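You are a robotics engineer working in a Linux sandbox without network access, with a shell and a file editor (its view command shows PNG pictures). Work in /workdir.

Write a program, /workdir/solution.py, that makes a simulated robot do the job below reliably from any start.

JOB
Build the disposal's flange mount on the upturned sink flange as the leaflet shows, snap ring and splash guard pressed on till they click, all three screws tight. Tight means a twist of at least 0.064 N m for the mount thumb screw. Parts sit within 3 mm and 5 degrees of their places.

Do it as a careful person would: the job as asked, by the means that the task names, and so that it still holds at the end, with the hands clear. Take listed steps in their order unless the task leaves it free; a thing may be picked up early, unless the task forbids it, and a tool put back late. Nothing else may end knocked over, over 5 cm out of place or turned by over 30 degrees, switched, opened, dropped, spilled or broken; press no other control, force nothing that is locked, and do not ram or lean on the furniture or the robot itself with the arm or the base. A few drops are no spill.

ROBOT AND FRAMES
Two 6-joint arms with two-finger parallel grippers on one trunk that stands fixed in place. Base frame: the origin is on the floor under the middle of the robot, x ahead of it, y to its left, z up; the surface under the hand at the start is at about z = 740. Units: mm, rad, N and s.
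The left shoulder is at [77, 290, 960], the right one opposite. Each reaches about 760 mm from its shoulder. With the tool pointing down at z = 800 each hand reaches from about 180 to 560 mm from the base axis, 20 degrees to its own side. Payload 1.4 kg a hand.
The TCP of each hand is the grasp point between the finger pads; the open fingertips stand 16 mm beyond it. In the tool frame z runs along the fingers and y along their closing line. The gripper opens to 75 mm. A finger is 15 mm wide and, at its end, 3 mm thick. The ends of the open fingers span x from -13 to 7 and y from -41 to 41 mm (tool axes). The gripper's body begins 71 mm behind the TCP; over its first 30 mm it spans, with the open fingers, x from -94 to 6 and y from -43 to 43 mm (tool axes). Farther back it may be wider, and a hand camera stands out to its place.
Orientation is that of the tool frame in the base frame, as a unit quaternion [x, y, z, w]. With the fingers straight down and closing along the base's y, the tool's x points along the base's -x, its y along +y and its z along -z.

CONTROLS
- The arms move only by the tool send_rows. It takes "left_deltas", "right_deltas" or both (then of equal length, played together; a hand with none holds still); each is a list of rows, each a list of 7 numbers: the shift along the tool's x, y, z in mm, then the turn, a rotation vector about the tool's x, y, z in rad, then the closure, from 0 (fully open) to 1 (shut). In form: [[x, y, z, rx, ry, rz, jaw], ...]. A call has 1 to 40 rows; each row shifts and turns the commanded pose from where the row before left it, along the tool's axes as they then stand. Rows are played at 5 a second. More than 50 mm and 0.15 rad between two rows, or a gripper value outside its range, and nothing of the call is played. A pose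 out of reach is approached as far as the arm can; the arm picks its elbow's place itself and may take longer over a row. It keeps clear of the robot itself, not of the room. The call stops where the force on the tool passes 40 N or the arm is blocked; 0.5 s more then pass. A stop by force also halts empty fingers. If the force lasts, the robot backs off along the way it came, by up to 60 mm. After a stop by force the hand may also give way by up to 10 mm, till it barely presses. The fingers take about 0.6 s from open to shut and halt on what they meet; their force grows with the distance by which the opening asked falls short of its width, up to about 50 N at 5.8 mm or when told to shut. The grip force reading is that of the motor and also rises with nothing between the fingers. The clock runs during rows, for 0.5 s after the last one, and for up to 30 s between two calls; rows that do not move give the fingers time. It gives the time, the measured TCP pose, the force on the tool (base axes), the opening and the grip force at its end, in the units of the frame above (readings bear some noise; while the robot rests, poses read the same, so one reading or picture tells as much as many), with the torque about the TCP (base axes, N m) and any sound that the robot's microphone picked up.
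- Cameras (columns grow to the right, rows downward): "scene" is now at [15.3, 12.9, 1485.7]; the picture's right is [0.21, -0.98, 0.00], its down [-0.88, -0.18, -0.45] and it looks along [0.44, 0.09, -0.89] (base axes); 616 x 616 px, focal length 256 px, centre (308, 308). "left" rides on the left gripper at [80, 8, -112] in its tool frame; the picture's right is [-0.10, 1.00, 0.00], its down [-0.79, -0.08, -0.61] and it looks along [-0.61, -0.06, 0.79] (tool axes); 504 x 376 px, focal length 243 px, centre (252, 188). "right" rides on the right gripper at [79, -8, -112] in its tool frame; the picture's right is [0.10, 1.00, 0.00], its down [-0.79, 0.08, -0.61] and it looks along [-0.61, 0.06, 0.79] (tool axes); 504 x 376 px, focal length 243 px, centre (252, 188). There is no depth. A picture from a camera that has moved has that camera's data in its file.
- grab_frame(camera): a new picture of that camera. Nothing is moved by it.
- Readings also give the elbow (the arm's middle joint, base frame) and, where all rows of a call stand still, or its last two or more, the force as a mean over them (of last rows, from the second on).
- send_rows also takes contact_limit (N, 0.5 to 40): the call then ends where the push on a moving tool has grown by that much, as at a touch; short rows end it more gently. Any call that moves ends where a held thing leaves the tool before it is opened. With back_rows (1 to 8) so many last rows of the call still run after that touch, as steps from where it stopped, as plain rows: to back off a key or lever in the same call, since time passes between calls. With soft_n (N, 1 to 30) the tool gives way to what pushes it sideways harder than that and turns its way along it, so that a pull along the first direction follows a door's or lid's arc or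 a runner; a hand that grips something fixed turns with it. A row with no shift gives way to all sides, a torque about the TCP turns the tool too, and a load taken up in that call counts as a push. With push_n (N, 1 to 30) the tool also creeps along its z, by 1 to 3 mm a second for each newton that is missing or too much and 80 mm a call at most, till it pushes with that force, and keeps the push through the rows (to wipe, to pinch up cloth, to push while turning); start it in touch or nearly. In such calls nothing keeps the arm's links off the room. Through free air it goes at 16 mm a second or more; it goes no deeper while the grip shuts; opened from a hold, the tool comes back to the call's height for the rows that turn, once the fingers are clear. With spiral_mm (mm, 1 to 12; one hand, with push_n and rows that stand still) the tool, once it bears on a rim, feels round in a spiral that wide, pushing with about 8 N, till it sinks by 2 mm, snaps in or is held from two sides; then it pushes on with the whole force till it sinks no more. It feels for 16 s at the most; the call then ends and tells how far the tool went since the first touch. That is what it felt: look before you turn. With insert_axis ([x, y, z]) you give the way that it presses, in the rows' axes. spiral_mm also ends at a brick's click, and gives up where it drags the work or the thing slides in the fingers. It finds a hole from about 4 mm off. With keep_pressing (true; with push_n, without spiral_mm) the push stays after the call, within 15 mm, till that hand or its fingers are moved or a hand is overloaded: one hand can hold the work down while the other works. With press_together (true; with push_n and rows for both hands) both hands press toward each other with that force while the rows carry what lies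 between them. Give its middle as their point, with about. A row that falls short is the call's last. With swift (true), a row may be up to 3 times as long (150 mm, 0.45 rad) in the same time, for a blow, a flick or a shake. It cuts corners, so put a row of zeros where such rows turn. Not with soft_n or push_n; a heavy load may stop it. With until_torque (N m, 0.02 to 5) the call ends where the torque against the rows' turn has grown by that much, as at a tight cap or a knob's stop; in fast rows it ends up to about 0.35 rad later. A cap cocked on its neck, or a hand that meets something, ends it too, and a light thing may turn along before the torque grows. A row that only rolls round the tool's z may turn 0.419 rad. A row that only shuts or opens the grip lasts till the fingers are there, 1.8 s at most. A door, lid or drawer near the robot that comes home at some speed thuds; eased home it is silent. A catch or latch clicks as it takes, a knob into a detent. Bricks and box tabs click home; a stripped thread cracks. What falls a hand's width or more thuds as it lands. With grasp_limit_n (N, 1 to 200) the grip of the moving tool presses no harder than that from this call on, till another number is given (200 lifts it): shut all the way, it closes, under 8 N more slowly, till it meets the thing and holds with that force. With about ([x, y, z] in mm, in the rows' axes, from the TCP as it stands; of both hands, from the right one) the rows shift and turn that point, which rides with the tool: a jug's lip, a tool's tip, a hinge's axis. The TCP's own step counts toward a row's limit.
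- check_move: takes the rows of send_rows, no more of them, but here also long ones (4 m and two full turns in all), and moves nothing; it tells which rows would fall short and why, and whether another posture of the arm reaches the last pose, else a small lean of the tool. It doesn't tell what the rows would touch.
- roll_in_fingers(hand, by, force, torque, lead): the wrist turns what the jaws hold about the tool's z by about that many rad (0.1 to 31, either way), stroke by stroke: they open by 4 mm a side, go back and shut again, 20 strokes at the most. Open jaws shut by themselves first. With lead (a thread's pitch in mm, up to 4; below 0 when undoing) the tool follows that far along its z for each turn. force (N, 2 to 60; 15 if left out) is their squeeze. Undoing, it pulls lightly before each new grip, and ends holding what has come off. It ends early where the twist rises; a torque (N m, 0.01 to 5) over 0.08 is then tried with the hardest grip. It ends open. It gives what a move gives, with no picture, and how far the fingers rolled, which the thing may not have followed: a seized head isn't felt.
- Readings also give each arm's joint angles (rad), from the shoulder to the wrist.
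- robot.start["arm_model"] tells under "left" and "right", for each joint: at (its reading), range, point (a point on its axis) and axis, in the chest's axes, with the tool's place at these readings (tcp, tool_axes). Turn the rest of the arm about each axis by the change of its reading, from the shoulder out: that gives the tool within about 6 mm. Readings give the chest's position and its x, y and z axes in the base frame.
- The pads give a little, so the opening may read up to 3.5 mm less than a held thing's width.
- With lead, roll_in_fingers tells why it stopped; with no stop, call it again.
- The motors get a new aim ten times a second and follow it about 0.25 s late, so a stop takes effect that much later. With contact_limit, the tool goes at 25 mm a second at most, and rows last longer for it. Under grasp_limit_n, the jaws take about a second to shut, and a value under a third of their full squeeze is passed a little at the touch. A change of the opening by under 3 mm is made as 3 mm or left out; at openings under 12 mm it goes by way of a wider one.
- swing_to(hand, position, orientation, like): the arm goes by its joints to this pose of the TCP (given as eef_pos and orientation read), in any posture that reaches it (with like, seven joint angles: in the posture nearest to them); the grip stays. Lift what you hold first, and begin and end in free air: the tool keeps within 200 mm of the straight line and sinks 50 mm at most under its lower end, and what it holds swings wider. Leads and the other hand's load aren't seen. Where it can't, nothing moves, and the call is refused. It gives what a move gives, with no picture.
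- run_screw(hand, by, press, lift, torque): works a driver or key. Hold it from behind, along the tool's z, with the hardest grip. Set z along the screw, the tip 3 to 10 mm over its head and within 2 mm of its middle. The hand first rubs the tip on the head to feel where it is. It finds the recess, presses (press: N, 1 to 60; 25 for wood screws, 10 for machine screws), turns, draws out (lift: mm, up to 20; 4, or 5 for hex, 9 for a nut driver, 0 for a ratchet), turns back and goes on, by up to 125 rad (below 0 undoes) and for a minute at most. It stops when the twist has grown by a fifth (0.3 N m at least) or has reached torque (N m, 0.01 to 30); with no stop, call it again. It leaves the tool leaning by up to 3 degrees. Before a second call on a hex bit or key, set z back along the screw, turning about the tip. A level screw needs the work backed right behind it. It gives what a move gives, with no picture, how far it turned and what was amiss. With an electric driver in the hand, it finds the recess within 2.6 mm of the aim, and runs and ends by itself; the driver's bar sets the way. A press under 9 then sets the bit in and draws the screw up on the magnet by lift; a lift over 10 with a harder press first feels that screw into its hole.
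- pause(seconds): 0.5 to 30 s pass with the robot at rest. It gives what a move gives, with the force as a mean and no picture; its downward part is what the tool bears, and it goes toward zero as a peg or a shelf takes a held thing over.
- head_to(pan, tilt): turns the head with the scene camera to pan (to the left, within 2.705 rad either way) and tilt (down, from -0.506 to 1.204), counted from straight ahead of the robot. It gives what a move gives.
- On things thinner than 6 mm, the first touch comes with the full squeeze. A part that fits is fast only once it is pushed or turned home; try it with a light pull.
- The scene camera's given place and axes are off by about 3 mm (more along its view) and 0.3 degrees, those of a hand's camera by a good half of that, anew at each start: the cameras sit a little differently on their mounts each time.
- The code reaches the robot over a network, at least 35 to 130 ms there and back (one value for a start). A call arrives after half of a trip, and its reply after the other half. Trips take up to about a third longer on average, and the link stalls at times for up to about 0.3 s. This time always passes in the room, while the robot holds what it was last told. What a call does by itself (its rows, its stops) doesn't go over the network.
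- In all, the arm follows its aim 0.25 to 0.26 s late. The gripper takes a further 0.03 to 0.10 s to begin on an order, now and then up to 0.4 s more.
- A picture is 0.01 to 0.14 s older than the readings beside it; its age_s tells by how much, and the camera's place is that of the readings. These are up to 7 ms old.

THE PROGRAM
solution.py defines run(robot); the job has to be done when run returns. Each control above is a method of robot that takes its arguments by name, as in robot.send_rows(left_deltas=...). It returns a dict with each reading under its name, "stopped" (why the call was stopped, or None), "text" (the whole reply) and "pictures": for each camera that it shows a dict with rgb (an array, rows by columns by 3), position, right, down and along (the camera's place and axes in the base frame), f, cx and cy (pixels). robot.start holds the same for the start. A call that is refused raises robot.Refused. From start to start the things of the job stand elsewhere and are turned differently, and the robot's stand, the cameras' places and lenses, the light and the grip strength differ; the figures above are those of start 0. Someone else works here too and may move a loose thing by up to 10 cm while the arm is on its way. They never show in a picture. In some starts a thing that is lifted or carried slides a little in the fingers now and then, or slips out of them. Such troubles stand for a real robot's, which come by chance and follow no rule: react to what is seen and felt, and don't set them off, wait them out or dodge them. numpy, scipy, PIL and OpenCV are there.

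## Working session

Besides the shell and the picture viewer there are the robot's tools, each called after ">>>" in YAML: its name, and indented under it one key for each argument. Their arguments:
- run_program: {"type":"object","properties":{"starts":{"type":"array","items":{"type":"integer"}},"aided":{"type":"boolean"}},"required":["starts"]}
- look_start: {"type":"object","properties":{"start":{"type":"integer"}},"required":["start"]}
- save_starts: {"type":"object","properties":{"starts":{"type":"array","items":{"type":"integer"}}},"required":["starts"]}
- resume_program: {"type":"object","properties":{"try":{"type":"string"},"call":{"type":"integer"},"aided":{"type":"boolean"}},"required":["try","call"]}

Start 0 reads:
clock: 0.0
left_eef_pos: [305.0, 137.3, 970.2]
left_orientation: [0.003, 1.0, 0.002, 0.004]
left_contact_force: [0.4, -0.4, -1.0]
left_wrist_torque: [0.03, -0.01, -0.02]
left_gripper_width: 75.0
left_gripper_force: 0.0
left_joint angles: [0.517, 0.223, 0.0, 1.614, 1.299, 1.578, 0.51]
left_elbow: [128.1, 261.0, 1217.0]
right_eef_pos: [302.4, -142.2, 969.7]
right_orientation: [-0.002, 1.0, 0.001, 0.004]
right_contact_force: [0.0, -0.3, 0.7]
right_wrist_torque: [0.01, -0.03, 0.01]
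right_gripper_width: 75.0
right_gripper_force: 0.0
right_joint angles: [0.504, 0.204, 0.0, 1.641, 1.292, 1.573, 0.501]
right_elbow: [124.1, -264.0, 1219.1]
chest position: [0.0, 0.1, 960.1]
chest axes: [[1.0, 0.0, 0.0], [0.0, 1.0, 0.0], [0.0, 0.0, 1.0]]
head pan, tilt: [0.208, 1.107]
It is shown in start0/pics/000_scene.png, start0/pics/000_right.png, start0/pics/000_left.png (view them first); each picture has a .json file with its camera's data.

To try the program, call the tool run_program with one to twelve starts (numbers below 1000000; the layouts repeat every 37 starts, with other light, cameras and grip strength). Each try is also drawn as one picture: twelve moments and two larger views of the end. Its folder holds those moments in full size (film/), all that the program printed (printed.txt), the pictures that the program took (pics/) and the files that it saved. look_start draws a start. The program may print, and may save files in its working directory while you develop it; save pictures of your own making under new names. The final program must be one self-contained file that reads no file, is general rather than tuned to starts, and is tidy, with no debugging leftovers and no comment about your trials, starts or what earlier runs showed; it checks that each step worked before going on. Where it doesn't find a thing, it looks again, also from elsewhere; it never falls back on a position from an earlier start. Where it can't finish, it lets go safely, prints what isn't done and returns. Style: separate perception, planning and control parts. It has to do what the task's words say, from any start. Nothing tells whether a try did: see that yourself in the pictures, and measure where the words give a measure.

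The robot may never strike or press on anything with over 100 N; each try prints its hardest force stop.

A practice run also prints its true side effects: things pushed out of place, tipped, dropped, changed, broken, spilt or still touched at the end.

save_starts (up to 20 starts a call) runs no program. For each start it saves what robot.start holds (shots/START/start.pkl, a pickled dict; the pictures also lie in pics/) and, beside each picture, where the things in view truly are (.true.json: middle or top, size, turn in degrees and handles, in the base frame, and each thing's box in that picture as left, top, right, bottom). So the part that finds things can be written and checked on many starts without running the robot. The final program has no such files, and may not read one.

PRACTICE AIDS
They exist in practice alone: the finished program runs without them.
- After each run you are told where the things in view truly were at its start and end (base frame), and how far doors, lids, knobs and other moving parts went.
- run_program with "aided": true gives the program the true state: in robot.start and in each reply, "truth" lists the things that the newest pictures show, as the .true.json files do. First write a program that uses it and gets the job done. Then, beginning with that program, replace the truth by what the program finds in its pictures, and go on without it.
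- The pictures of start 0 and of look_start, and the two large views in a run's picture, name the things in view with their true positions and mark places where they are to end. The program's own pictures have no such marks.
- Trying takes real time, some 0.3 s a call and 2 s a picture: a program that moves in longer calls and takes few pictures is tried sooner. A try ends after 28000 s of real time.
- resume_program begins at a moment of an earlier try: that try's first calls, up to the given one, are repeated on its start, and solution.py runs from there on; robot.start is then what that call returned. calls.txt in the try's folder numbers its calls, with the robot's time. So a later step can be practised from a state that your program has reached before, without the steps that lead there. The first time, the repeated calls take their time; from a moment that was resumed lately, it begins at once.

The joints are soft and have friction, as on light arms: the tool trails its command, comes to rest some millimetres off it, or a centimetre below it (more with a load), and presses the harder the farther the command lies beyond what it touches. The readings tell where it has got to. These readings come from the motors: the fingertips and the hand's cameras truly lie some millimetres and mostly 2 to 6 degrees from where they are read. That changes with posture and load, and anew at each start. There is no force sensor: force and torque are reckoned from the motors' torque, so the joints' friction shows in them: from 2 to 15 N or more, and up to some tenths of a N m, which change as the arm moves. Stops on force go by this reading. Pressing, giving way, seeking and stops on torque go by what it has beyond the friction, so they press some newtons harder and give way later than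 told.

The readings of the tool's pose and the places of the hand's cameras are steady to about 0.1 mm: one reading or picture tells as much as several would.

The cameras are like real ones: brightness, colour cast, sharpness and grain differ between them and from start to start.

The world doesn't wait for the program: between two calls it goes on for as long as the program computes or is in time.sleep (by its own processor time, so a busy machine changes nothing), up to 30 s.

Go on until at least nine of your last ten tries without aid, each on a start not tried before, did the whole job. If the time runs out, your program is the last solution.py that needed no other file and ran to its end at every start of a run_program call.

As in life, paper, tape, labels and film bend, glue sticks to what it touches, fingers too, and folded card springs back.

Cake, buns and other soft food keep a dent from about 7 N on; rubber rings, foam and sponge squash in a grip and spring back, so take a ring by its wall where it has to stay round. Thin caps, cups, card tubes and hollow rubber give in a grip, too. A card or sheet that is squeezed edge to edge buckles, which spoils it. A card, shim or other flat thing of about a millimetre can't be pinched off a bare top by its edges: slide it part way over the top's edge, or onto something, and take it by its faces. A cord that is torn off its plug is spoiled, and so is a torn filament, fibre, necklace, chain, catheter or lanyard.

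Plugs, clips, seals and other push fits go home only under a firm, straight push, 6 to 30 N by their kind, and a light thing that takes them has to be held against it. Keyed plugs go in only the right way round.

```bash
cd /workdir; ls -laR . | head -50; cat start0/pics/*.json; nproc; free -g; python3 -V
```

```text
.:
total 16
drwxr-xr-x  4 agent agent 4096 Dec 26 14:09 .
drwxr-xr-x 22 root  root  4096 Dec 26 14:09 ..
drwxr-xr-x  2 agent agent 4096 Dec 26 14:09 pics
drwxr-xr-x  3 agent agent 4096 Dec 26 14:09 start0

./pics:
total 8
drwxr-xr-x 2 agent agent 4096 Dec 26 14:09 .
drwxr-xr-x 4 agent agent 4096 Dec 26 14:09 ..

./start0:
total 12
drwxr-xr-x 3 agent agent 4096 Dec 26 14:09 .
drwxr-xr-x 4 agent agent 4096 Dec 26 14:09 ..
drwxr-xr-x 2 agent agent 4096 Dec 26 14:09 pics

./start0/pics:
total 972
drwxr-xr-x 2 agent agent   4096 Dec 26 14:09 .
drwxr-xr-x 3 agent agent   4096 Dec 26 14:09 ..
-rw-r--r-- 1 agent agent    194 Jan  1  1970 000_left.json
-rw-r--r-- 1 agent agent 276590 Jan  1  1970 000_left.png
-rw-r--r-- 1 agent agent    197 Jan  1  1970 000_right.json
-rw-r--r-- 1 agent agent 256703 Jan  1  1970 000_right.png
-rw-r--r-- 1 agent agent    193 Jan  1  1970 000_scene.json
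-rw-r--r-- 1 agent agent 438159 Jan  1  1970 000_scene.png
{"position": [225.0, 145.8, 1081.5], "right": [0.103, 0.9946, 0.0047], "down": [0.7826, -0.0839, 0.6169], "along": [0.614, -0.0598, -0.787], "f": 243.1, "cx": 252.0, "cy": 188.0, "age_s": 0.112}{"position": [222.3, -149.8, 1081.5], "right": [-0.1016, 0.9949, 0.0021], "down": [0.7834, 0.0788, 0.6165], "along": [0.6132, 0.0643, -0.7874], "f": 243.1, "cx": 252.0, "cy": 188.0, "age_s": 0.106}{"position": [15.3, 12.9, 1485.7], "right": [0.2056, -0.9786, 0.0], "down": [-0.875, -0.1839, -0.4479], "along": [0.4384, 0.0921, -0.8941], "f": 255.8, "cx": 308.0, "cy": 308.0, "age_s": 0.123}2
               total        used        free      shared  buff/cache   available
Mem:               3           0           3           0           0           3
Swap:              0           0           0
Python 3.13.15
```

View /workdir/start0/pics/000_scene.png

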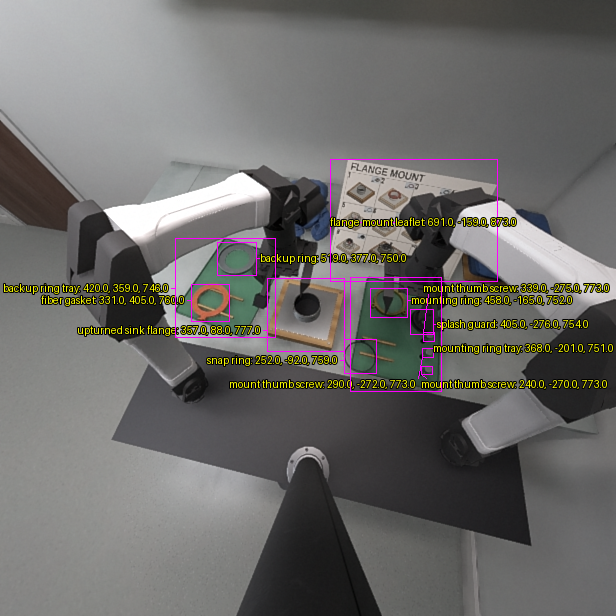

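View /workdir/start0/pics/000_right.png

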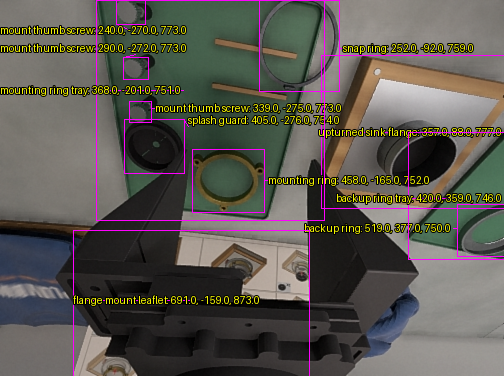

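View /workdir/start0/pics/000_left.png

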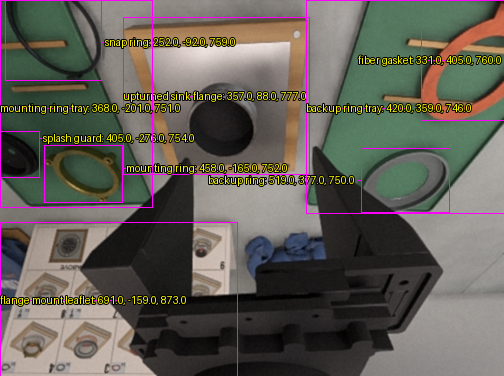

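>>> save_starts:
  starts: [0,1,2,3,4,5,6,7,8,9,10,11,12,13,14,15,16,17,18,19]

```text
shots/0: start.pkl, pics/000_scene.true.json, pics/000_right.true.json, pics/000_left.true.json
shots/1: start.pkl, pics/000_scene.true.json, pics/000_right.true.json, pics/000_left.true.json
shots/2: start.pkl, pics/000_scene.true.json, pics/000_right.true.json, pics/000_left.true.json
shots/3: start.pkl, pics/000_scene.true.json, pics/000_right.true.json, pics/000_left.true.json
shots/4: start.pkl, pics/000_scene.true.json, pics/000_right.true.json, pics/000_left.true.json
shots/5: start.pkl, pics/000_scene.true.json, pics/000_right.true.json, pics/000_left.true.json
shots/6: start.pkl, pics/000_scene.true.json, pics/000_right.true.json, pics/000_left.true.json
shots/7: start.pkl, pics/000_scene.true.json, pics/000_right.true.json, pics/000_left.true.json
shots/8: start.pkl, pics/000_scene.true.json, pics/000_right.true.json, pics/000_left.true.json
shots/9: start.pkl, pics/000_scene.true.json, pics/000_right.true.json, pics/000_left.true.json
shots/10: start.pkl, pics/000_scene.true.json, pics/000_right.true.json, pics/000_left.true.json
shots/11: start.pkl, pics/000_scene.true.json, pics/000_right.true.json, pics/000_left.true.json
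shots/12: start.pkl, pics/000_scene.true.json, pics/000_right.true.json, pics/000_left.true.json
shots/13: start.pkl, pics/000_scene.true.json, pics/000_right.true.json, pics/000_left.true.json
shots/14: start.pkl, pics/000_scene.true.json, pics/000_right.true.json, pics/000_left.true.json
shots/15: start.pkl, pics/000_scene.true.json, pics/000_right.true.json, pics/000_left.true.json
shots/16: start.pkl, pics/000_scene.true.json, pics/000_right.true.json, pics/000_left.true.json
shots/17: start.pkl, pics/000_scene.true.json, pics/000_right.true.json, pics/000_left.true.json
shots/18: start.pkl, pics/000_scene.true.json, pics/000_right.true.json, pics/000_left.true.json
shots/19: start.pkl, pics/000_scene.true.json, pics/000_right.true.json, pics/000_left.true.json
```

```bash
cd /workdir; cat shots/0/pics/000_scene.true.json; echo; ls shots/0 shots/0/pics; python3 -c "
import pickle
d=pickle.load(open('shots/0/start.pkl','rb'))
for k,v in d.items():
    if k=='pictures':
        for c,p in v.items(): print(c,{a:(b if a!='rgb' else b.shape) for a,b in p.items()})
    else: print(k,':',v)
"; pip list 2>/dev/null
```

```text
{"time_s": 0.0, "things": [{"name": "upturned sink flange", "centre": [357.0, 88.0, 777.0], "size": [200.0, 200.0, 74.0], "yaw": 88.0, "tilt": 0, "foot_top_z": [740.0, 814.0], "box": [267, 278, 344, 351]}, {"name": "fiber gasket", "centre": [331.0, 405.0, 760.0], "size": [136.0, 120.0, 16.0], "yaw": -179.0, "tilt": 0, "foot_top_z": [752.0, 768.0], "box": [191, 284, 229, 321]}, {"name": "backup ring", "centre": [519.0, 377.0, 750.0], "size": [137.0, 137.0, 13.0], "yaw": 134.0, "tilt": 0, "foot_top_z": [744.0, 757.0], "box": [217, 242, 256, 275]}, {"name": "mounting ring", "centre": [458.0, -165.0, 752.0], "size": [112.0, 114.0, 16.0], "yaw": -93.0, "tilt":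 0, "foot_top_z": [744.0, 760.0], "box": [370, 288, 407, 317]}, {"name": "snap ring", "centre": [252.0, -92.0, 759.0], "size": [96.0, 94.0, 15.0], "yaw": -2.0, "tilt": 1, "foot_top_z": [751.0, 767.0], "box": [344, 339, 376, 373]}, {"name": "mount thumb screw", "centre": [240.0, -270.0, 773.0], "size": [20.0, 20.0, 50.0], "yaw": -93.0, "tilt": 0, "foot_top_z": [747.0, 798.0], "box": [421, 366, 432, 374]}, {"name": "mount thumb screw", "centre": [290.0, -272.0, 773.0], "size": [20.0, 20.0, 50.0], "yaw": -93.0, "tilt": 0, "foot_top_z": [747.0, 798.0], "box": [422, 348, 433, 357]}, {"name": "mount thumb screw", "centre": [339.0, -275.0, 773.0], "size": [20.0, 20.0, 50.0], "yaw": -93.0, "tilt": 0, "foot_top_z": [747.0, 798.0], "box": [423, 332, 434, 341]}, {"name": "splash guard", "centre": [405.0, -276.0, 754.0], "size": [85.0, 85.0, 21.0], "yaw": -93.0, "tilt": 0, "foot_top_z": [744.0, 765.0], "box": [410, 309, 433, 334]}, {"name": "mounting ring tray", "centre": [368.0, -201.0, 751.0], "size": [250.0, 330.0, 22.0], "yaw": -93.0, "tilt": 0, "foot_top_z": [740.0, 762.0], "box": [350, 277, 441, 391]}, {"name": "backup ring tray", "centre": [420.0, 359.0, 746.0], "size": [250.0, 330.0, 12.0], "yaw": -99.0, "tilt": 0, "foot_top_z": [740.0, 752.0], "box": [175, 238, 275, 337]}, {"name": "flange mount leaflet", "centre": [691.0, -159.0, 873.0], "size": [420.0, 193.0, 265.0], "yaw": -94.0, "tilt": 0, "foot_top_z": [740.0, 1005.0], "box": [330, 159, 497, 281]}]}
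shots/0:
pics
start.pkl

shots/0/pics:
000_left.json
000_left.png
000_left.true.json
000_right.json
000_right.png
000_right.true.json
000_scene.json
000_scene.png
000_scene.true.json
stopped : None
text : clock: 0.0
left_eef_pos: [305.0, 137.3, 970.2]
left_orientation: [0.003, 1.0, 0.002, 0.004]
left_contact_force: [0.4, -0.4, -1.0]
left_wrist_torque: [0.03, -0.01, -0.02]
left_gripper_width: 75.0
left_gripper_force: 0.0
left_joint angles: [0.517, 0.223, 0.0, 1.614, 1.299, 1.578, 0.51]
left_elbow: [128.1, 261.0, 1217.0]
right_eef_pos: [302.4, -142.2, 969.7]
right_orientation: [-0.002, 1.0, 0.001, 0.004]
right_contact_force: [0.0, -0.3, 0.7]
right_wrist_torque: [0.01, -0.03, 0.01]
right_gripper_width: 75.0
right_gripper_force: 0.0
right_joint angles: [0.504, 0.204, 0.0, 1.641, 1.292, 1.573, 0.501]
right_elbow: [124.1, -264.0, 1219.1]
chest position: [0.0, 0.1, 960.1]
chest axes: [[1.0, 0.0, 0.0], [0.0, 1.0, 0.0], [0.0, 0.0, 1.0]]
head pan, tilt: [0.208, 1.107]
clock : 0.0
left_eef_pos : [305.0, 137.3, 970.2]
left_orientation : [0.003, 1.0, 0.002, 0.004]
left_contact_force : [0.4, -0.4, -1.0]
left_wrist_torque : [0.03, -0.01, -0.02]
left_gripper_width : 75.0
left_gripper_force : 0.0
left_joint angles : [0.517, 0.223, 0.0, 1.614, 1.299, 1.578, 0.51]
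left_elbow : [128.1, 261.0, 1217.0]
right_eef_pos : [302.4, -142.2, 969.7]
right_orientation : [-0.002, 1.0, 0.001, 0.004]
right_contact_force : [0.0, -0.3, 0.7]
right_wrist_torque : [0.01, -0.03, 0.01]
right_gripper_width : 75.0
right_gripper_force : 0.0
right_joint angles : [0.504, 0.204, 0.0, 1.641, 1.292, 1.573, 0.501]
right_elbow : [124.1, -264.0, 1219.1]
chest position : [0.0, 0.1, 960.1]
chest axes : [[1.0, 0.0, 0.0], [0.0, 1.0, 0.0], [0.0, 0.0, 1.0]]
head pan, tilt : [0.208, 1.107]
scene {'position': array([  15.3,   12.9, 1485.7]), 'right': array([ 0.2056, -0.9786,  0.    ]), 'down': array([-0.875 , -0.1839, -0.4479]), 'along': array([ 0.4384,  0.0921, -0.8941]), 'f': 255.8, 'cx': 308.0, 'cy': 308.0, 'age_s': 0.123, 'rgb': (616, 616, 3)}
right {'position': array([ 222.3, -149.8, 1081.5]), 'right': array([-0.1016,  0.9949,  0.0021]), 'down': array([0.7834, 0.0788, 0.6165]), 'along': array([ 0.6132,  0.0643, -0.7874]), 'f': 243.1, 'cx': 252.0, 'cy': 188.0, 'age_s': 0.106, 'rgb': (376, 504, 3)}
left {'position': array([ 225. ,  145.8, 1081.5]), 'right': array([0.103 , 0.9946, 0.0047]), 'down': array([ 0.7826, -0.0839,  0.6169]), 'along': array([ 0.614 , -0.0598, -0.787 ]), 'f': 243.1, 'cx': 252.0, 'cy': 188.0, 'age_s': 0.112, 'rgb': (376, 504, 3)}
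arm_model : {'left': {'at': [0.51627, 0.22323, 0.0, 1.61495, 1.29783, 1.57708, 0.51051], 'range': [[-2.58309, 3.01942], [-1.53589, 2.05949], [0.0, 0.0], [0.03491, 3.05433], [-1.53589, 1.53589], [0.03491, 3.10669], [-2.05949, 2.05949]], 'point': [[60.0, 300.0, -40.9], [77.4, 290.1, 0.0], [77.4, 290.1, 0.0], [128.2, 261.3, 257.5], [347.5, 136.8, 250.6], [382.2, 117.1, 176.8], [348.1, 136.7, 141.3]], 'axis': [[0.0, 0.0, -1.0], [0.4936, 0.8697, 0.0], [0.0, 0.0, 0.0], [0.4936, 0.8697, 0.0], [0.4936, 0.8697, 0.0], [0.8697, -0.4936, 0.0056], [-0.0079, -0.0027, 1.0]], 'slides': [False, False, False, False, False, False, False], 'tcp': [305.2, 137.3, 10.0], 'tool_axes': [[-1.0, 0.0058, -0.0079], [0.0058, 1.0, 0.0027], [0.0079, 0.0027, -1.0]]}, 'right': {'at': [0.50457, 0.20403, 0.0, 1.63991, 1.29154, 1.57254, 0.50073], 'range': [[-2.58309, 3.01942], [-1.53589, 2.05949], [0.0, 0.0], [0.03491, 3.05433], [-1.53589, 1.53589], [0.03491, 3.10669], [-2.05949, 2.05949]], 'point': [[60.0, -300.0, -40.9], [77.5, -290.3, 0.0], [77.5, -290.3, 0.0], [124.3, -264.5, 258.5], [345.0, -142.6, 250.2], [380.0, -123.3, 176.4], [345.6, -142.3, 140.9]], 'axis': [[0.0, 0.0, 1.0], [-0.4834, 0.8754, 0.0], [0.0, 0.0, 0.0], [-0.4834, 0.8754, 0.0], [-0.4834, 0.8754, 0.0], [-0.8754, -0.4834, -0.0061], [0.0062, 0.0014, -1.0]], 'slides': [False, False, False, False, False, False, False], 'tcp': [302.4, -142.3, 9.6], 'tool_axes': [[-1.0, -0.0037, -0.0062], [-0.0037, 1.0, 0.0014], [0.0062, 0.0014, -1.0]]}}
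```

```bash
cd /workdir; python3 -c "
import json
for s in range(20):
    d=json.load(open(f'shots/{s}/pics/000_scene.true.json'))
    print('start',s)
    for t in d['things']:
        print('   ',t['name'],t['centre'],t['size'],t['yaw'],t['tilt'],t['foot_top_z'], {k:v for k,v in t.items() if k not in ('name','centre','size','yaw','tilt','foot_top_z','box')} or '')
" | head -150; python3 -c "
from PIL import Image
ims=[Image.open(f'shots/{s}/pics/000_scene.png').crop((108,108,558,458)) for s in range(20)]
W,H=ims[0].size
o=Image.new('RGB',(W*4,H*5))
for i,m in enumerate(ims): o.paste(m,((i%4)*W,(i//4)*H))
o.save('m.png')
"; python3 -c "
import cv2,scipy,numpy;print(cv2.__version__,scipy.__version__,numpy.__version__)"; python3 -c "import matplotlib; print(matplotlib.__version__)"; python3 -c "import torch"; python3 -c "import sklearn"; which gcc g++ cc
```

```text
start 0
    upturned sink flange [357.0, 88.0, 777.0] [200.0, 200.0, 74.0] 88.0 0 [740.0, 814.0] 
    fiber gasket [331.0, 405.0, 760.0] [136.0, 120.0, 16.0] -179.0 0 [752.0, 768.0] 
    backup ring [519.0, 377.0, 750.0] [137.0, 137.0, 13.0] 134.0 0 [744.0, 757.0] 
    mounting ring [458.0, -165.0, 752.0] [112.0, 114.0, 16.0] -93.0 0 [744.0, 760.0] 
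    snap ring [252.0, -92.0, 759.0] [96.0, 94.0, 15.0] -2.0 1 [751.0, 767.0] 
    mount thumb screw [240.0, -270.0, 773.0] [20.0, 20.0, 50.0] -93.0 0 [747.0, 798.0] 
    mount thumb screw [290.0, -272.0, 773.0] [20.0, 20.0, 50.0] -93.0 0 [747.0, 798.0] 
    mount thumb screw [339.0, -275.0, 773.0] [20.0, 20.0, 50.0] -93.0 0 [747.0, 798.0] 
    splash guard [405.0, -276.0, 754.0] [85.0, 85.0, 21.0] -93.0 0 [744.0, 765.0] 
    mounting ring tray [368.0, -201.0, 751.0] [250.0, 330.0, 22.0] -93.0 0 [740.0, 762.0] 
    backup ring tray [420.0, 359.0, 746.0] [250.0, 330.0, 12.0] -99.0 0 [740.0, 752.0] 
    flange mount leaflet [691.0, -159.0, 873.0] [420.0, 193.0, 265.0] -94.0 0 [740.0, 1005.0] 
start 1
    upturned sink flange [487.0, 87.0, 777.0] [200.0, 200.0, 74.0] -18.0 0 [740.0, 814.0] 
    fiber gasket [428.0, 448.0, 760.0] [136.0, 120.0, 16.0] 65.0 1 [751.0, 769.0] 
    backup ring [593.0, 361.0, 750.0] [137.0, 137.0, 13.0] -93.0 0 [744.0, 757.0] 
    mounting ring [619.0, -180.0, 752.0] [112.0, 114.0, 16.0] -85.0 0 [744.0, 760.0] 
    snap ring [381.0, -192.0, 759.0] [96.0, 94.0, 15.0] 139.0 1 [750.0, 768.0] 
    mount thumb screw [415.0, -312.0, 773.0] [20.0, 20.0, 50.0] -85.0 0 [747.0, 798.0] 
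    mount thumb screw [465.0, -308.0, 773.0] [20.0, 20.0, 50.0] -85.0 0 [747.0, 798.0] 
    mount thumb screw [515.0, -304.0, 773.0] [20.0, 20.0, 50.0] -85.0 0 [747.0, 798.0] 
    splash guard [579.0, -297.0, 754.0] [85.0, 85.0, 21.0] -85.0 0 [744.0, 765.0] 
    mounting ring tray [534.0, -227.0, 751.0] [250.0, 330.0, 22.0] -85.0 0 [740.0, 762.0] 
    backup ring tray [518.0, 365.0, 746.0] [250.0, 330.0, 12.0] -93.0 0 [740.0, 752.0] 
start 2
    upturned sink flange [443.0, 87.0, 777.0] [200.0, 200.0, 74.0] -94.0 0 [740.0, 814.0] 
    fiber gasket [330.0, 392.0, 759.0] [136.0, 120.0, 16.0] -82.0 1 [750.0, 769.0] 
    backup ring [548.0, 295.0, 750.0] [137.0, 137.0, 13.0] 178.0 0 [744.0, 757.0] 
    mounting ring [491.0, -196.0, 752.0] [112.0, 114.0, 16.0] -159.0 0 [744.0, 760.0] 
    snap ring [282.0, -196.0, 759.0] [96.0, 94.0, 15.0] 107.0 1 [750.0, 767.0] 
    mount thumb screw [295.0, -300.0, 773.0] [20.0, 20.0, 50.0] -99.0 0 [747.0, 798.0] 
    mount thumb screw [344.0, -308.0, 773.0] [20.0, 20.0, 50.0] -99.0 0 [747.0, 798.0] 
    mount thumb screw [394.0, -316.0, 773.0] [20.0, 20.0, 50.0] -99.0 0 [747.0, 798.0] 
    splash guard [458.0, -324.0, 754.0] [85.0, 85.0, 21.0] -99.0 0 [744.0, 765.0] 
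    mounting ring tray [430.0, -246.0, 751.0] [250.0, 330.0, 22.0] -99.0 0 [740.0, 762.0] 
    backup ring tray [476.0, 349.0, 746.0] [250.0, 330.0, 12.0] -91.0 0 [740.0, 752.0] 
start 3
    upturned sink flange [359.0, 30.0, 777.0] [200.0, 200.0, 74.0] -161.0 0 [740.0, 814.0] 
    fiber gasket [305.0, 402.0, 760.0] [136.0, 120.0, 16.0] 63.0 1 [751.0, 768.0] 
    backup ring [491.0, 358.0, 750.0] [137.0, 137.0, 13.0] 175.0 0 [744.0, 757.0] 
    mounting ring [459.0, -203.0, 752.0] [112.0, 114.0, 16.0] -87.0 0 [744.0, 760.0] 
    snap ring [285.0, -197.0, 759.0] [96.0, 94.0, 15.0] -87.0 0 [752.0, 767.0] 
    mount thumb screw [251.0, -328.0, 773.0] [20.0, 20.0, 50.0] -87.0 0 [747.0, 798.0] 
    mount thumb screw [301.0, -325.0, 773.0] [20.0, 20.0, 50.0] -87.0 0 [747.0, 798.0] 
    mount thumb screw [351.0, -323.0, 773.0] [20.0, 20.0, 50.0] -87.0 0 [747.0, 798.0] 
    splash guard [416.0, -318.0, 754.0] [85.0, 85.0, 21.0] -87.0 0 [744.0, 765.0] 
    mounting ring tray [373.0, -247.0, 751.0] [250.0, 330.0, 22.0] -87.0 0 [740.0, 762.0] 
    backup ring tray [420.0, 316.0, 746.0] [250.0, 330.0, 12.0] -96.0 0 [740.0, 752.0] 
    flange mount leaflet [715.0, -199.0, 873.0] [420.0, 193.0, 265.0] -92.0 0 [740.0, 1005.0] 
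start 4
    upturned sink flange [331.0, 98.0, 777.0] [200.0, 200.0, 74.0] 88.0 0 [740.0, 814.0] 
    fiber gasket [276.0, 384.0, 759.0] [136.0, 120.0, 16.0] 102.0 1 [750.0, 769.0] 
    backup ring [506.0, 404.0, 750.0] [137.0, 137.0, 13.0] -171.0 0 [744.0, 757.0] 
    mounting ring [466.0, -202.0, 752.0] [112.0, 114.0, 16.0] -93.0 0 [744.0, 760.0] 
    snap ring [325.0, -150.0, 759.0] [96.0, 94.0, 15.0] 74.0 1 [751.0, 767.0] 
    mount thumb screw [297.0, -310.0, 773.0] [20.0, 20.0, 50.0] -93.0 0 [747.0, 798.0] 
    mount thumb screw [347.0, -312.0, 773.0] [20.0, 20.0, 50.0] -93.0 0 [747.0, 798.0] 
    splash guard [412.0, -313.0, 754.0] [85.0, 85.0, 21.0] -93.0 0 [744.0, 765.0] 
    mounting ring tray [375.0, -238.0, 751.0] [250.0, 330.0, 22.0] -93.0 0 [740.0, 762.0] 
    backup ring tray [419.0, 370.0, 746.0] [250.0, 330.0, 12.0] -86.0 0 [740.0, 752.0] 
    flange mount leaflet [753.0, -149.0, 873.0] [420.0, 193.0, 265.0] -93.0 0 [740.0, 1005.0] 
start 5
    upturned sink flange [489.0, -24.0, 777.0] [200.0, 200.0, 74.0] -83.0 0 [740.0, 814.0] 
    fiber gasket [387.0, 193.0, 759.0] [136.0, 120.0, 16.0] -73.0 1 [750.0, 769.0] 
    backup ring [585.0, 311.0, 750.0] [137.0, 137.0, 13.0] 108.0 0 [744.0, 757.0] 
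    mounting ring [578.0, -277.0, 752.0] [112.0, 114.0, 16.0] -95.0 0 [744.0, 760.0] 
    snap ring [332.0, -276.0, 759.0] [96.0, 94.0, 15.0] 143.0 1 [750.0, 767.0] 
    mount thumb screw [356.0, -373.0, 773.0] [20.0, 20.0, 50.0] -95.0 0 [747.0, 798.0] 
    mount thumb screw [405.0, -377.0, 773.0] [20.0, 20.0, 50.0] -95.0 0 [747.0, 798.0] 
    mount thumb screw [455.0, -381.0, 773.0] [20.0, 20.0, 50.0] -95.0 0 [747.0, 798.0] 
    splash guard [520.0, -385.0, 754.0] [85.0, 85.0, 21.0] -95.0 0 [744.0, 765.0] 
    mounting ring tray [487.0, -309.0, 751.0] [250.0, 330.0, 22.0] -95.0 0 [740.0, 762.0] 
    backup ring tray [528.0, 267.0, 746.0] [250.0, 330.0, 12.0] -85.0 0 [740.0, 752.0] 
start 6
    upturned sink flange [460.0, 88.0, 777.0] [200.0, 200.0, 74.0] -92.0 0 [740.0, 814.0] 
    fiber gasket [373.0, 348.0, 760.0] [136.0, 120.0, 16.0] 4.0 0 [752.0, 768.0] 
    backup ring [546.0, 396.0, 750.0] [137.0, 137.0, 13.0] -100.0 0 [744.0, 757.0] 
    mounting ring [510.0, -177.0, 752.0] [112.0, 114.0, 16.0] -91.0 0 [744.0, 760.0] 
    snap ring [277.0, -112.0, 757.0] [96.0, 94.0, 15.0] -77.0 11 [736.0, 777.0] 
    mount thumb screw [294.0, -287.0, 773.0] [20.0, 20.0, 50.0] -91.0 0 [747.0, 798.0] 
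    mount thumb screw [344.0, -288.0, 773.0] [20.0, 20.0, 50.0] -91.0 0 [747.0, 798.0] 
    mount thumb screw [394.0, -289.0, 773.0] [20.0, 20.0, 50.0] -91.0 0 [747.0, 798.0] 
    splash guard [459.0, -289.0, 754.0] [85.0, 85.0, 21.0] -91.0 0 [744.0, 765.0] 
    mounting ring tray [420.0, -215.0, 751.0] [250.0, 330.0, 22.0] -91.0 0 [740.0, 762.0] 
    backup ring tray [459.0, 359.0, 746.0] [250.0, 330.0, 12.0] -93.0 0 [740.0, 752.0] 
start 7
    upturned sink flange [368.0, 29.0, 777.0] [200.0, 200.0, 74.0] -78.0 0 [740.0, 814.0] 
    fiber gasket [227.0, 335.0, 760.0] [136.0, 120.0, 16.0] 81.0 1 [750.0, 769.0] 
    backup ring [439.0, 296.0, 750.0] [137.0, 137.0, 13.0] -92.0 0 [744.0, 757.0] 
    mounting ring [462.0, -207.0, 752.0] [112.0, 114.0, 16.0] -89.0 0 [744.0, 760.0] 
    snap ring [329.0, -178.0, 756.0] [96.0, 94.0, 15.0] 177.0 5 [743.0, 768.0] 
    mount thumb screw [252.0, -327.0, 773.0] [20.0, 20.0, 50.0] -89.0 0 [747.0, 798.0] 
    mount thumb screw [302.0, -326.0, 773.0] [20.0, 20.0, 50.0] -89.0 0 [747.0, 798.0] 
    mount thumb screw [352.0, -324.0, 773.0] [20.0, 20.0, 50.0] -89.0 0 [747.0, 798.0] 
    splash guard [416.0, -321.0, 754.0] [85.0, 85.0, 21.0] -89.0 0 [744.0, 765.0] 
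    backup ring tray [364.0, 298.0, 746.0] [250.0, 330.0, 12.0] -92.0 0 [740.0, 752.0] 
    mounting ring tray [375.0, -249.0, 751.0] [250.0, 330.0, 22.0] -89.0 0 [740.0, 762.0] 
start 8
    upturned sink flange [497.0, 111.0, 777.0] [200.0, 200.0, 74.0] 0.0 0 [740.0, 814.0] 
    fiber gasket [358.0, 436.0, 759.0] [136.0, 120.0, 16.0] 175.0 6 [741.0, 777.0] 
    backup ring [575.0, 332.0, 750.0] [137.0, 137.0, 13.0] 78.0 0 [744.0, 757.0] 
    mounting ring [558.0, -139.0, 752.0] [112.0, 114.0, 16.0] 5.0 0 [744.0, 760.0] 
    snap ring [335.0, -128.0, 759.0] [96.0, 94.0, 15.0] -69.0 1 [750.0, 768.0] 
    mount thumb screw [339.0, -253.0, 773.0] [20.0, 20.0, 50.0] -97.0 0 [747.0, 798.0] 
    mount thumb screw [389.0, -260.0, 773.0] [20.0, 20.0, 50.0] -97.0 0 [747.0, 798.0] 
    mount thumb screw [439.0, -266.0, 773.0] [20.0, 20.0, 50.0] -97.0 0 [747.0, 798.0] 
    splash guard [503.0, -272.0, 754.0] [85.0, 85.0, 21.0] -97.0 0 [744.0, 765.0] 
    mounting ring tray [473.0, -194.0, 751.0] [250.0, 330.0, 22.0] -97.0 0 [740.0, 762.0] 
start 9
    upturned sink flange [421.0, 85.0, 777.0] [200.0, 200.0, 74.0] -65.0 0 [740.0, 814.0] 
    fiber gasket [375.0, 335.0, 758.0] [136.0, 120.0, 16.0] 162.0 5 [742.0, 774.0] 
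    backup ring [576.0, 401.0, 750.0] [137.0, 137.0, 13.0] -73.0 0 [744.0, 757.0] 
    mounting ring [550.0, -164.0, 752.0] [112.0, 114.0, 16.0] -87.0 0 [744.0, 760.0] 
    snap ring [367.0, -138.0, 759.0] [96.0, 94.0, 15.0] 86.0 1 [750.0, 768.0] 
    mount thumb screw [344.0, -292.0, 773.0] [20.0, 20.0, 50.0] -87.0 0 [747.0, 798.0] 
    mount thumb screw [394.0, -289.0, 773.0] [20.0, 20.0, 50.0] -87.0 0 [747.0, 798.0] 
    mount thumb screw [443.0, -286.0, 773.0] [20.0, 20.0, 50.0] -87.0 0 [747.0, 798.0] 
    splash guard [508.0, -280.0, 754.0] [85.0, 85.0, 21.0] -87.0 0 [744.0, 765.0] 
    mounting ring tray [464.0, -210.0, 751.0] [250.0, 330.0, 22.0] -87.0 0 [740.0, 762.0] 
    backup ring tray [495.0, 369.0, 746.0] [250.0, 330.0, 12.0] -89.0 0 [740.0, 752.0] 
start 10
    upturned sink flange [543.0, 88.0, 777.0] [200.0, 200.0, 74.0] -104.0 0 [740.0, 814.0] 
    fiber gasket [451.0, 363.0, 760.0] [136.0, 120.0, 16.0] -31.0 0 [752.0, 768.0] 
    backup ring [647.0, 368.0, 750.0] [137.0, 137.0, 13.0] 152.0 0 [744.0, 757.0] 
    mounting ring [612.0, -190.0, 752.0] [112.0, 114.0, 16.0] -93.0 0 [744.0, 760.0] 
    snap ring [367.0, -123.0, 756.0] [96.0, 94.0, 15.0] -175.0 11 [736.0, 776.0] 
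    mount thumb screw [392.0, -293.0, 773.0] [20.0, 20.0, 50.0] -93.0 0 [747.0, 798.0] 
    mount thumb screw [442.0, -296.0, 773.0] [20.0, 20.0, 50.0] -93.0 0 [747.0, 798.0] 
    mount thumb screw [492.0, -299.0, 773.0] [20.0, 20.0, 50.0] -93.0 0 [747.0, 798.0] 
    splash guard [557.0, -301.0, 754.0] [85.0, 85.0, 21.0] -93.0 0 [744.0, 765.0] 
    mounting ring tray [521.0, -225.0, 751.0] [250.0, 330.0, 22.0] -93.0 0 [740.0, 762.0] 
    backup ring tray [557.0, 353.0, 746.0] [250.0, 330.0, 12.0] -89.0 0 [740.0, 752.0] 
start 11
    upturned sink flange [419.0, 36.0, 777.0] [200.0, 200.0, 74.0] 177.0 0 [740.0, 814.0] 
    fiber gasket [366.0, 274.0, 760.0] [136.0, 120.0, 16.0] -134.0 1 [751.0, 769.0] 
    backup ring [578.0, 341.0, 750.0] [137.0, 137.0, 13.0] -179.0 0 [744.0, 757.0] 
    mounting ring [576.0, -241.0, 752.0] [112.0, 114.0, 16.0] -92.0 0 [744.0, 760.0] 
    snap ring [416.0, -177.0, 759.0] [96.0, 94.0, 15.0] -113.0 1 [751.0, 767.0] 
    mount thumb screw [359.0, -350.0, 773.0] [20.0, 20.0, 50.0] -92.0 0 [747.0, 798.0] 
    mount thumb screw [409.0, -352.0, 773.0] [20.0, 20.0, 50.0] -92.0 0 [747.0, 798.0] 
    mount thumb screw [459.0, -353.0, 773.0] [20.0, 20.0, 50.0] -92.0 0 [747.0, 798.0] 
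    splash guard [524.0, -353.0, 754.0] [85.0, 85.0, 21.0] -92.0 0 [744.0, 765.0] 
    mounting ring tray [486.0, -279.0, 751.0] [250.0, 330.0, 22.0] -92.0 0 [740.0, 762.0] 
    backup ring tray [485.0, 308.0, 746.0] [250.0, 330.0, 12.0] -97.0 0 [740.0, 752.0] 
start 12
    upturned sink flange [465.0, 19.0, 777.0] [200.0, 200.0, 74.0] -83.0 0 [740.0, 814.0] 
    fiber gasket [341.0, 238.0, 760.0] [136.0, 120.0, 16.0] -87.0 1 [751.0, 769.0] 
    backup ring [519.0, 287.0, 750.0] [137.0, 137.0, 13.0] -76.0 0 [744.0, 757.0] 
    mounting ring [517.0, -249.0, 752.0] [112.0, 114.0, 16.0] -90.0 0 [744.0, 760.0] 
4.12.0 1.16.1 2.3.5Exception ignored on flushing sys.stdout:
BrokenPipeError: [Errno 32] Broken pipe
Traceback (most recent call last):
  File "<string>", line 1, in <module>
    import matplotlib; print(matplotlib.__version__)
    ^^^^^^^^^^^^^^^^^
ModuleNotFoundError: No module named 'matplotlib'
Traceback (most recent call last):
  File "<string>", line 1, in <module>
    import torch
ModuleNotFoundError: No module named 'torch'
Traceback (most recent call last):
  File "<string>", line 1, in <module>
    import sklearn
ModuleNotFoundError: No module named 'sklearn'
which: no gcc in (/usr/local/sbin:/usr/local/bin:/usr/sbin:/usr/bin:/sbin:/bin)
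which: no g++ in (/usr/local/sbin:/usr/local/bin:/usr/sbin:/usr/bin:/sbin:/bin)
which: no cc in (/usr/local/sbin:/usr/local/bin:/usr/sbin:/usr/bin:/sbin:/bin)
```

View /workdir/m.png

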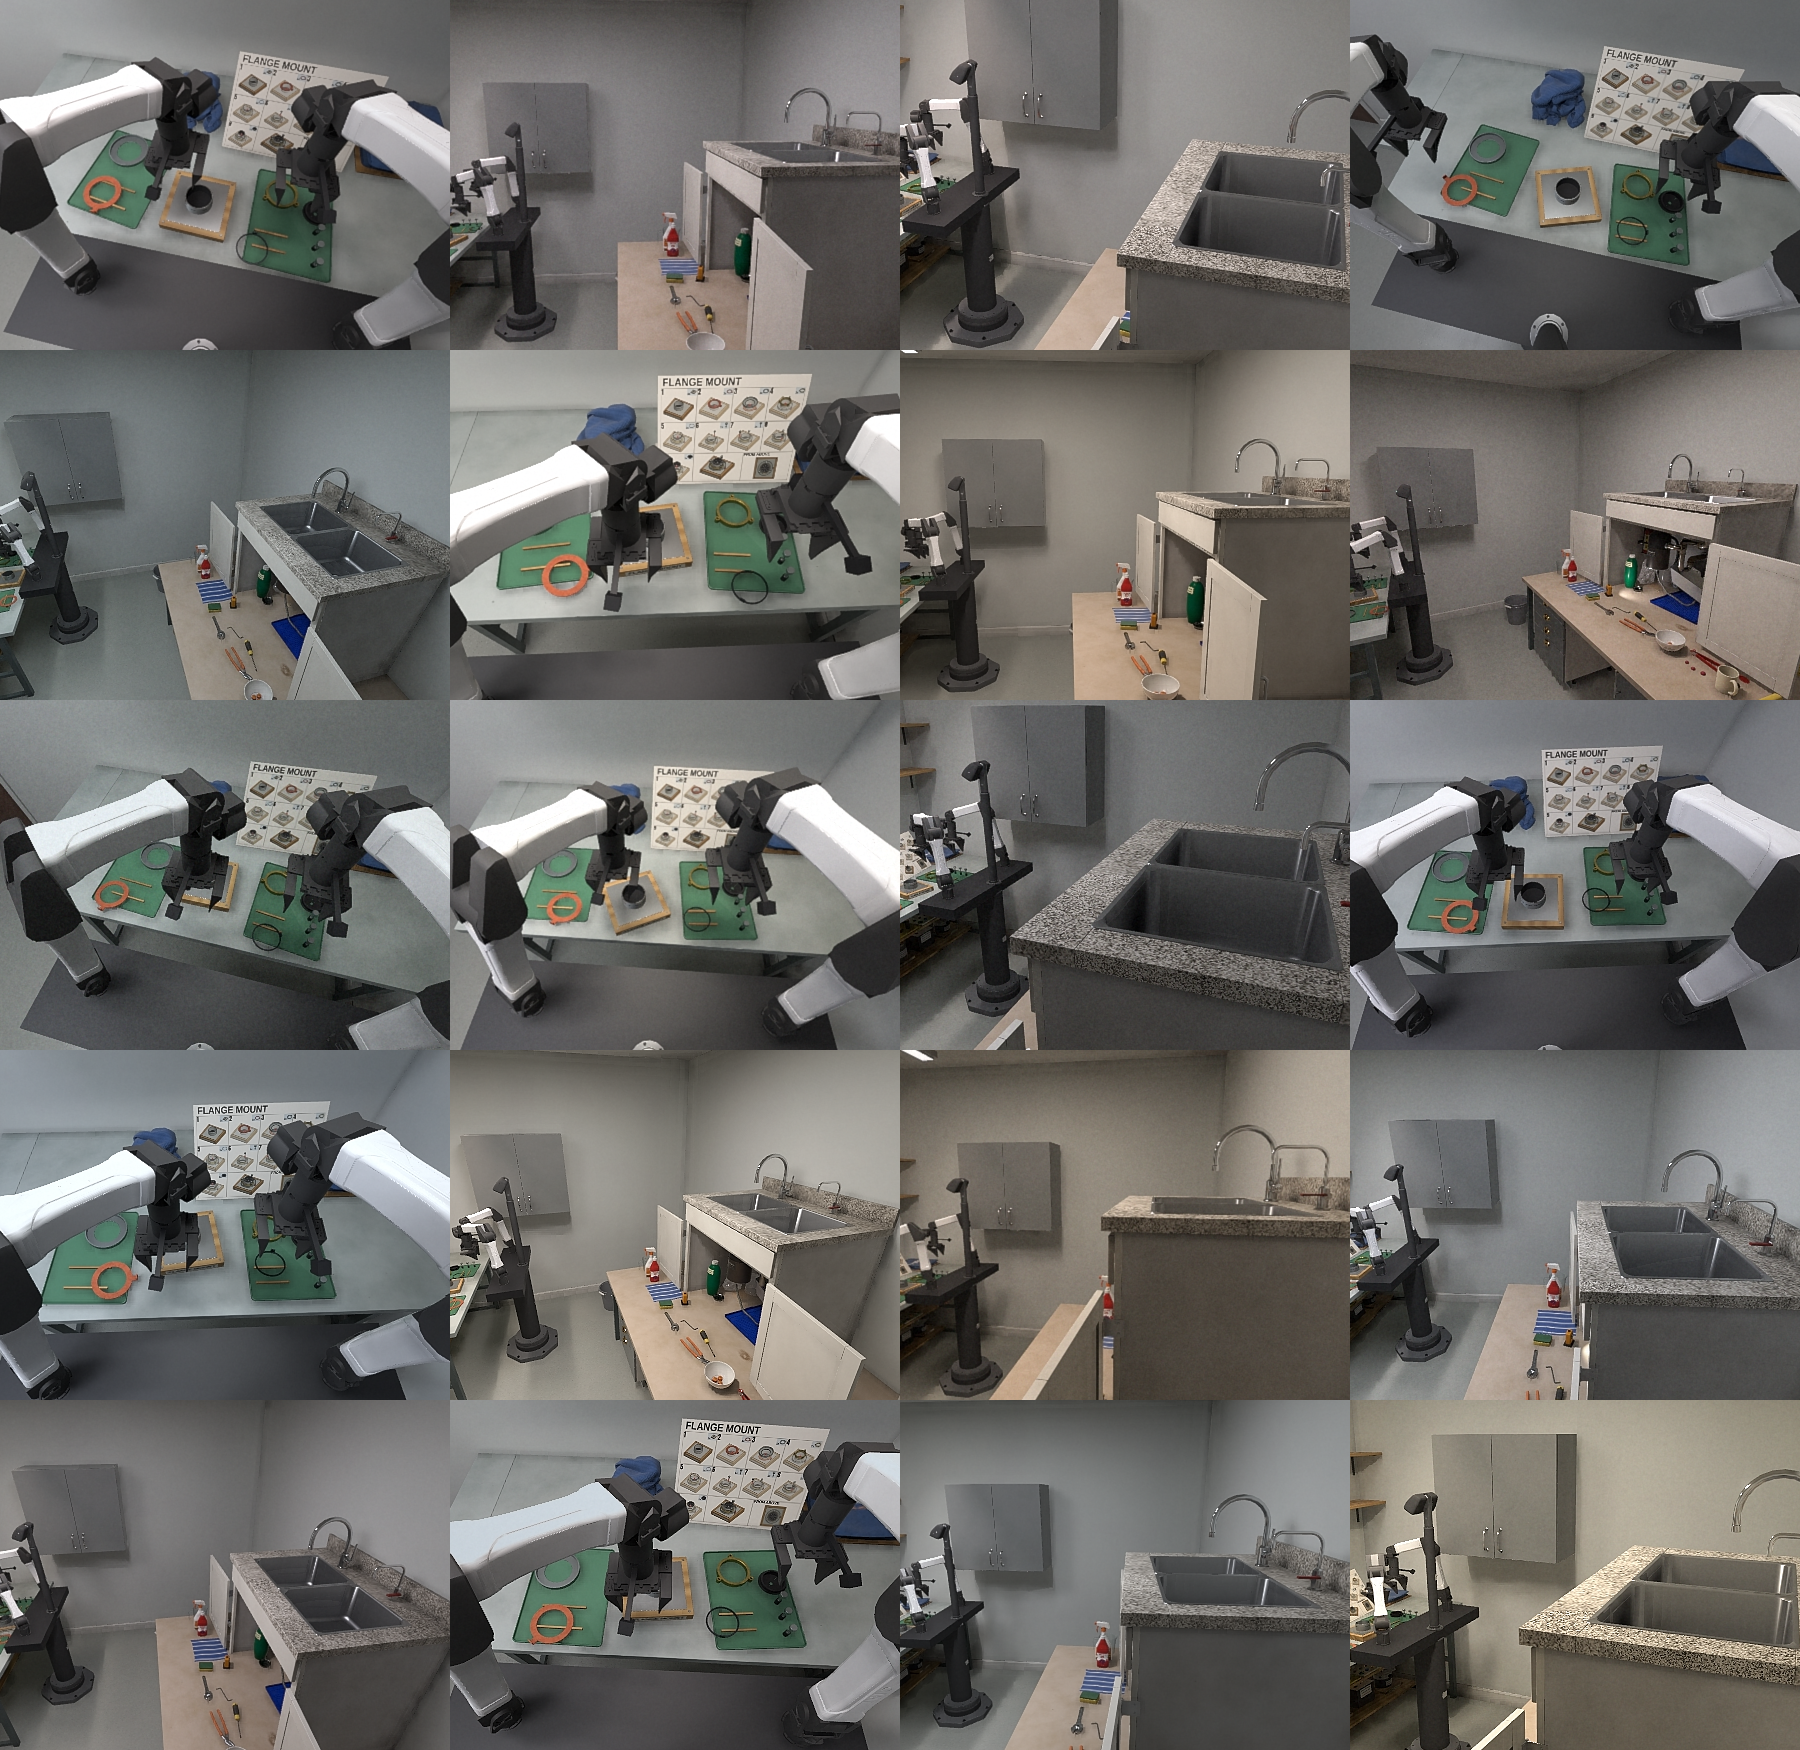

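>>> look_start:
  start: 1

```text
clock: 0.0
left_eef_pos: [304.1, 135.1, 969.8]
left_orientation: [0.002, 1.0, -0.005, -0.001]
left_contact_force: [-0.1, -0.9, 0.1]
left_wrist_torque: [0.0, 0.0, 0.03]
left_gripper_width: 75.0
left_gripper_force: 0.0
left_joint angles: [0.515, 0.225, 0.0, 1.614, 1.299, 1.56, 0.511]
left_elbow: [129.0, 260.9, 1217.0]
right_eef_pos: [281.5, -181.6, 1025.8]
right_orientation: [-0.002, 1.0, -0.001, 0.004]
right_contact_force: [-0.3, -0.4, 0.1]
right_wrist_torque: [-0.02, -0.03, 0.01]
right_gripper_width: 75.0
right_gripper_force: 0.0
right_joint angles: [0.422, 0.077, 0.0, 1.56, 1.496, 1.576, 0.419]
right_elbow: [97.0, -283.0, 1223.0]
chest position: [-0.0, -0.1, 960.1]
chest axes: [[1.0, 0.0, 0.0], [0.0, 1.0, 0.0], [0.0, 0.0, 1.0]]
pictures: runs/002_start1/pics/000_scene.png, runs/002_start1/pics/000_right.png, runs/002_start1/pics/000_left.png
```

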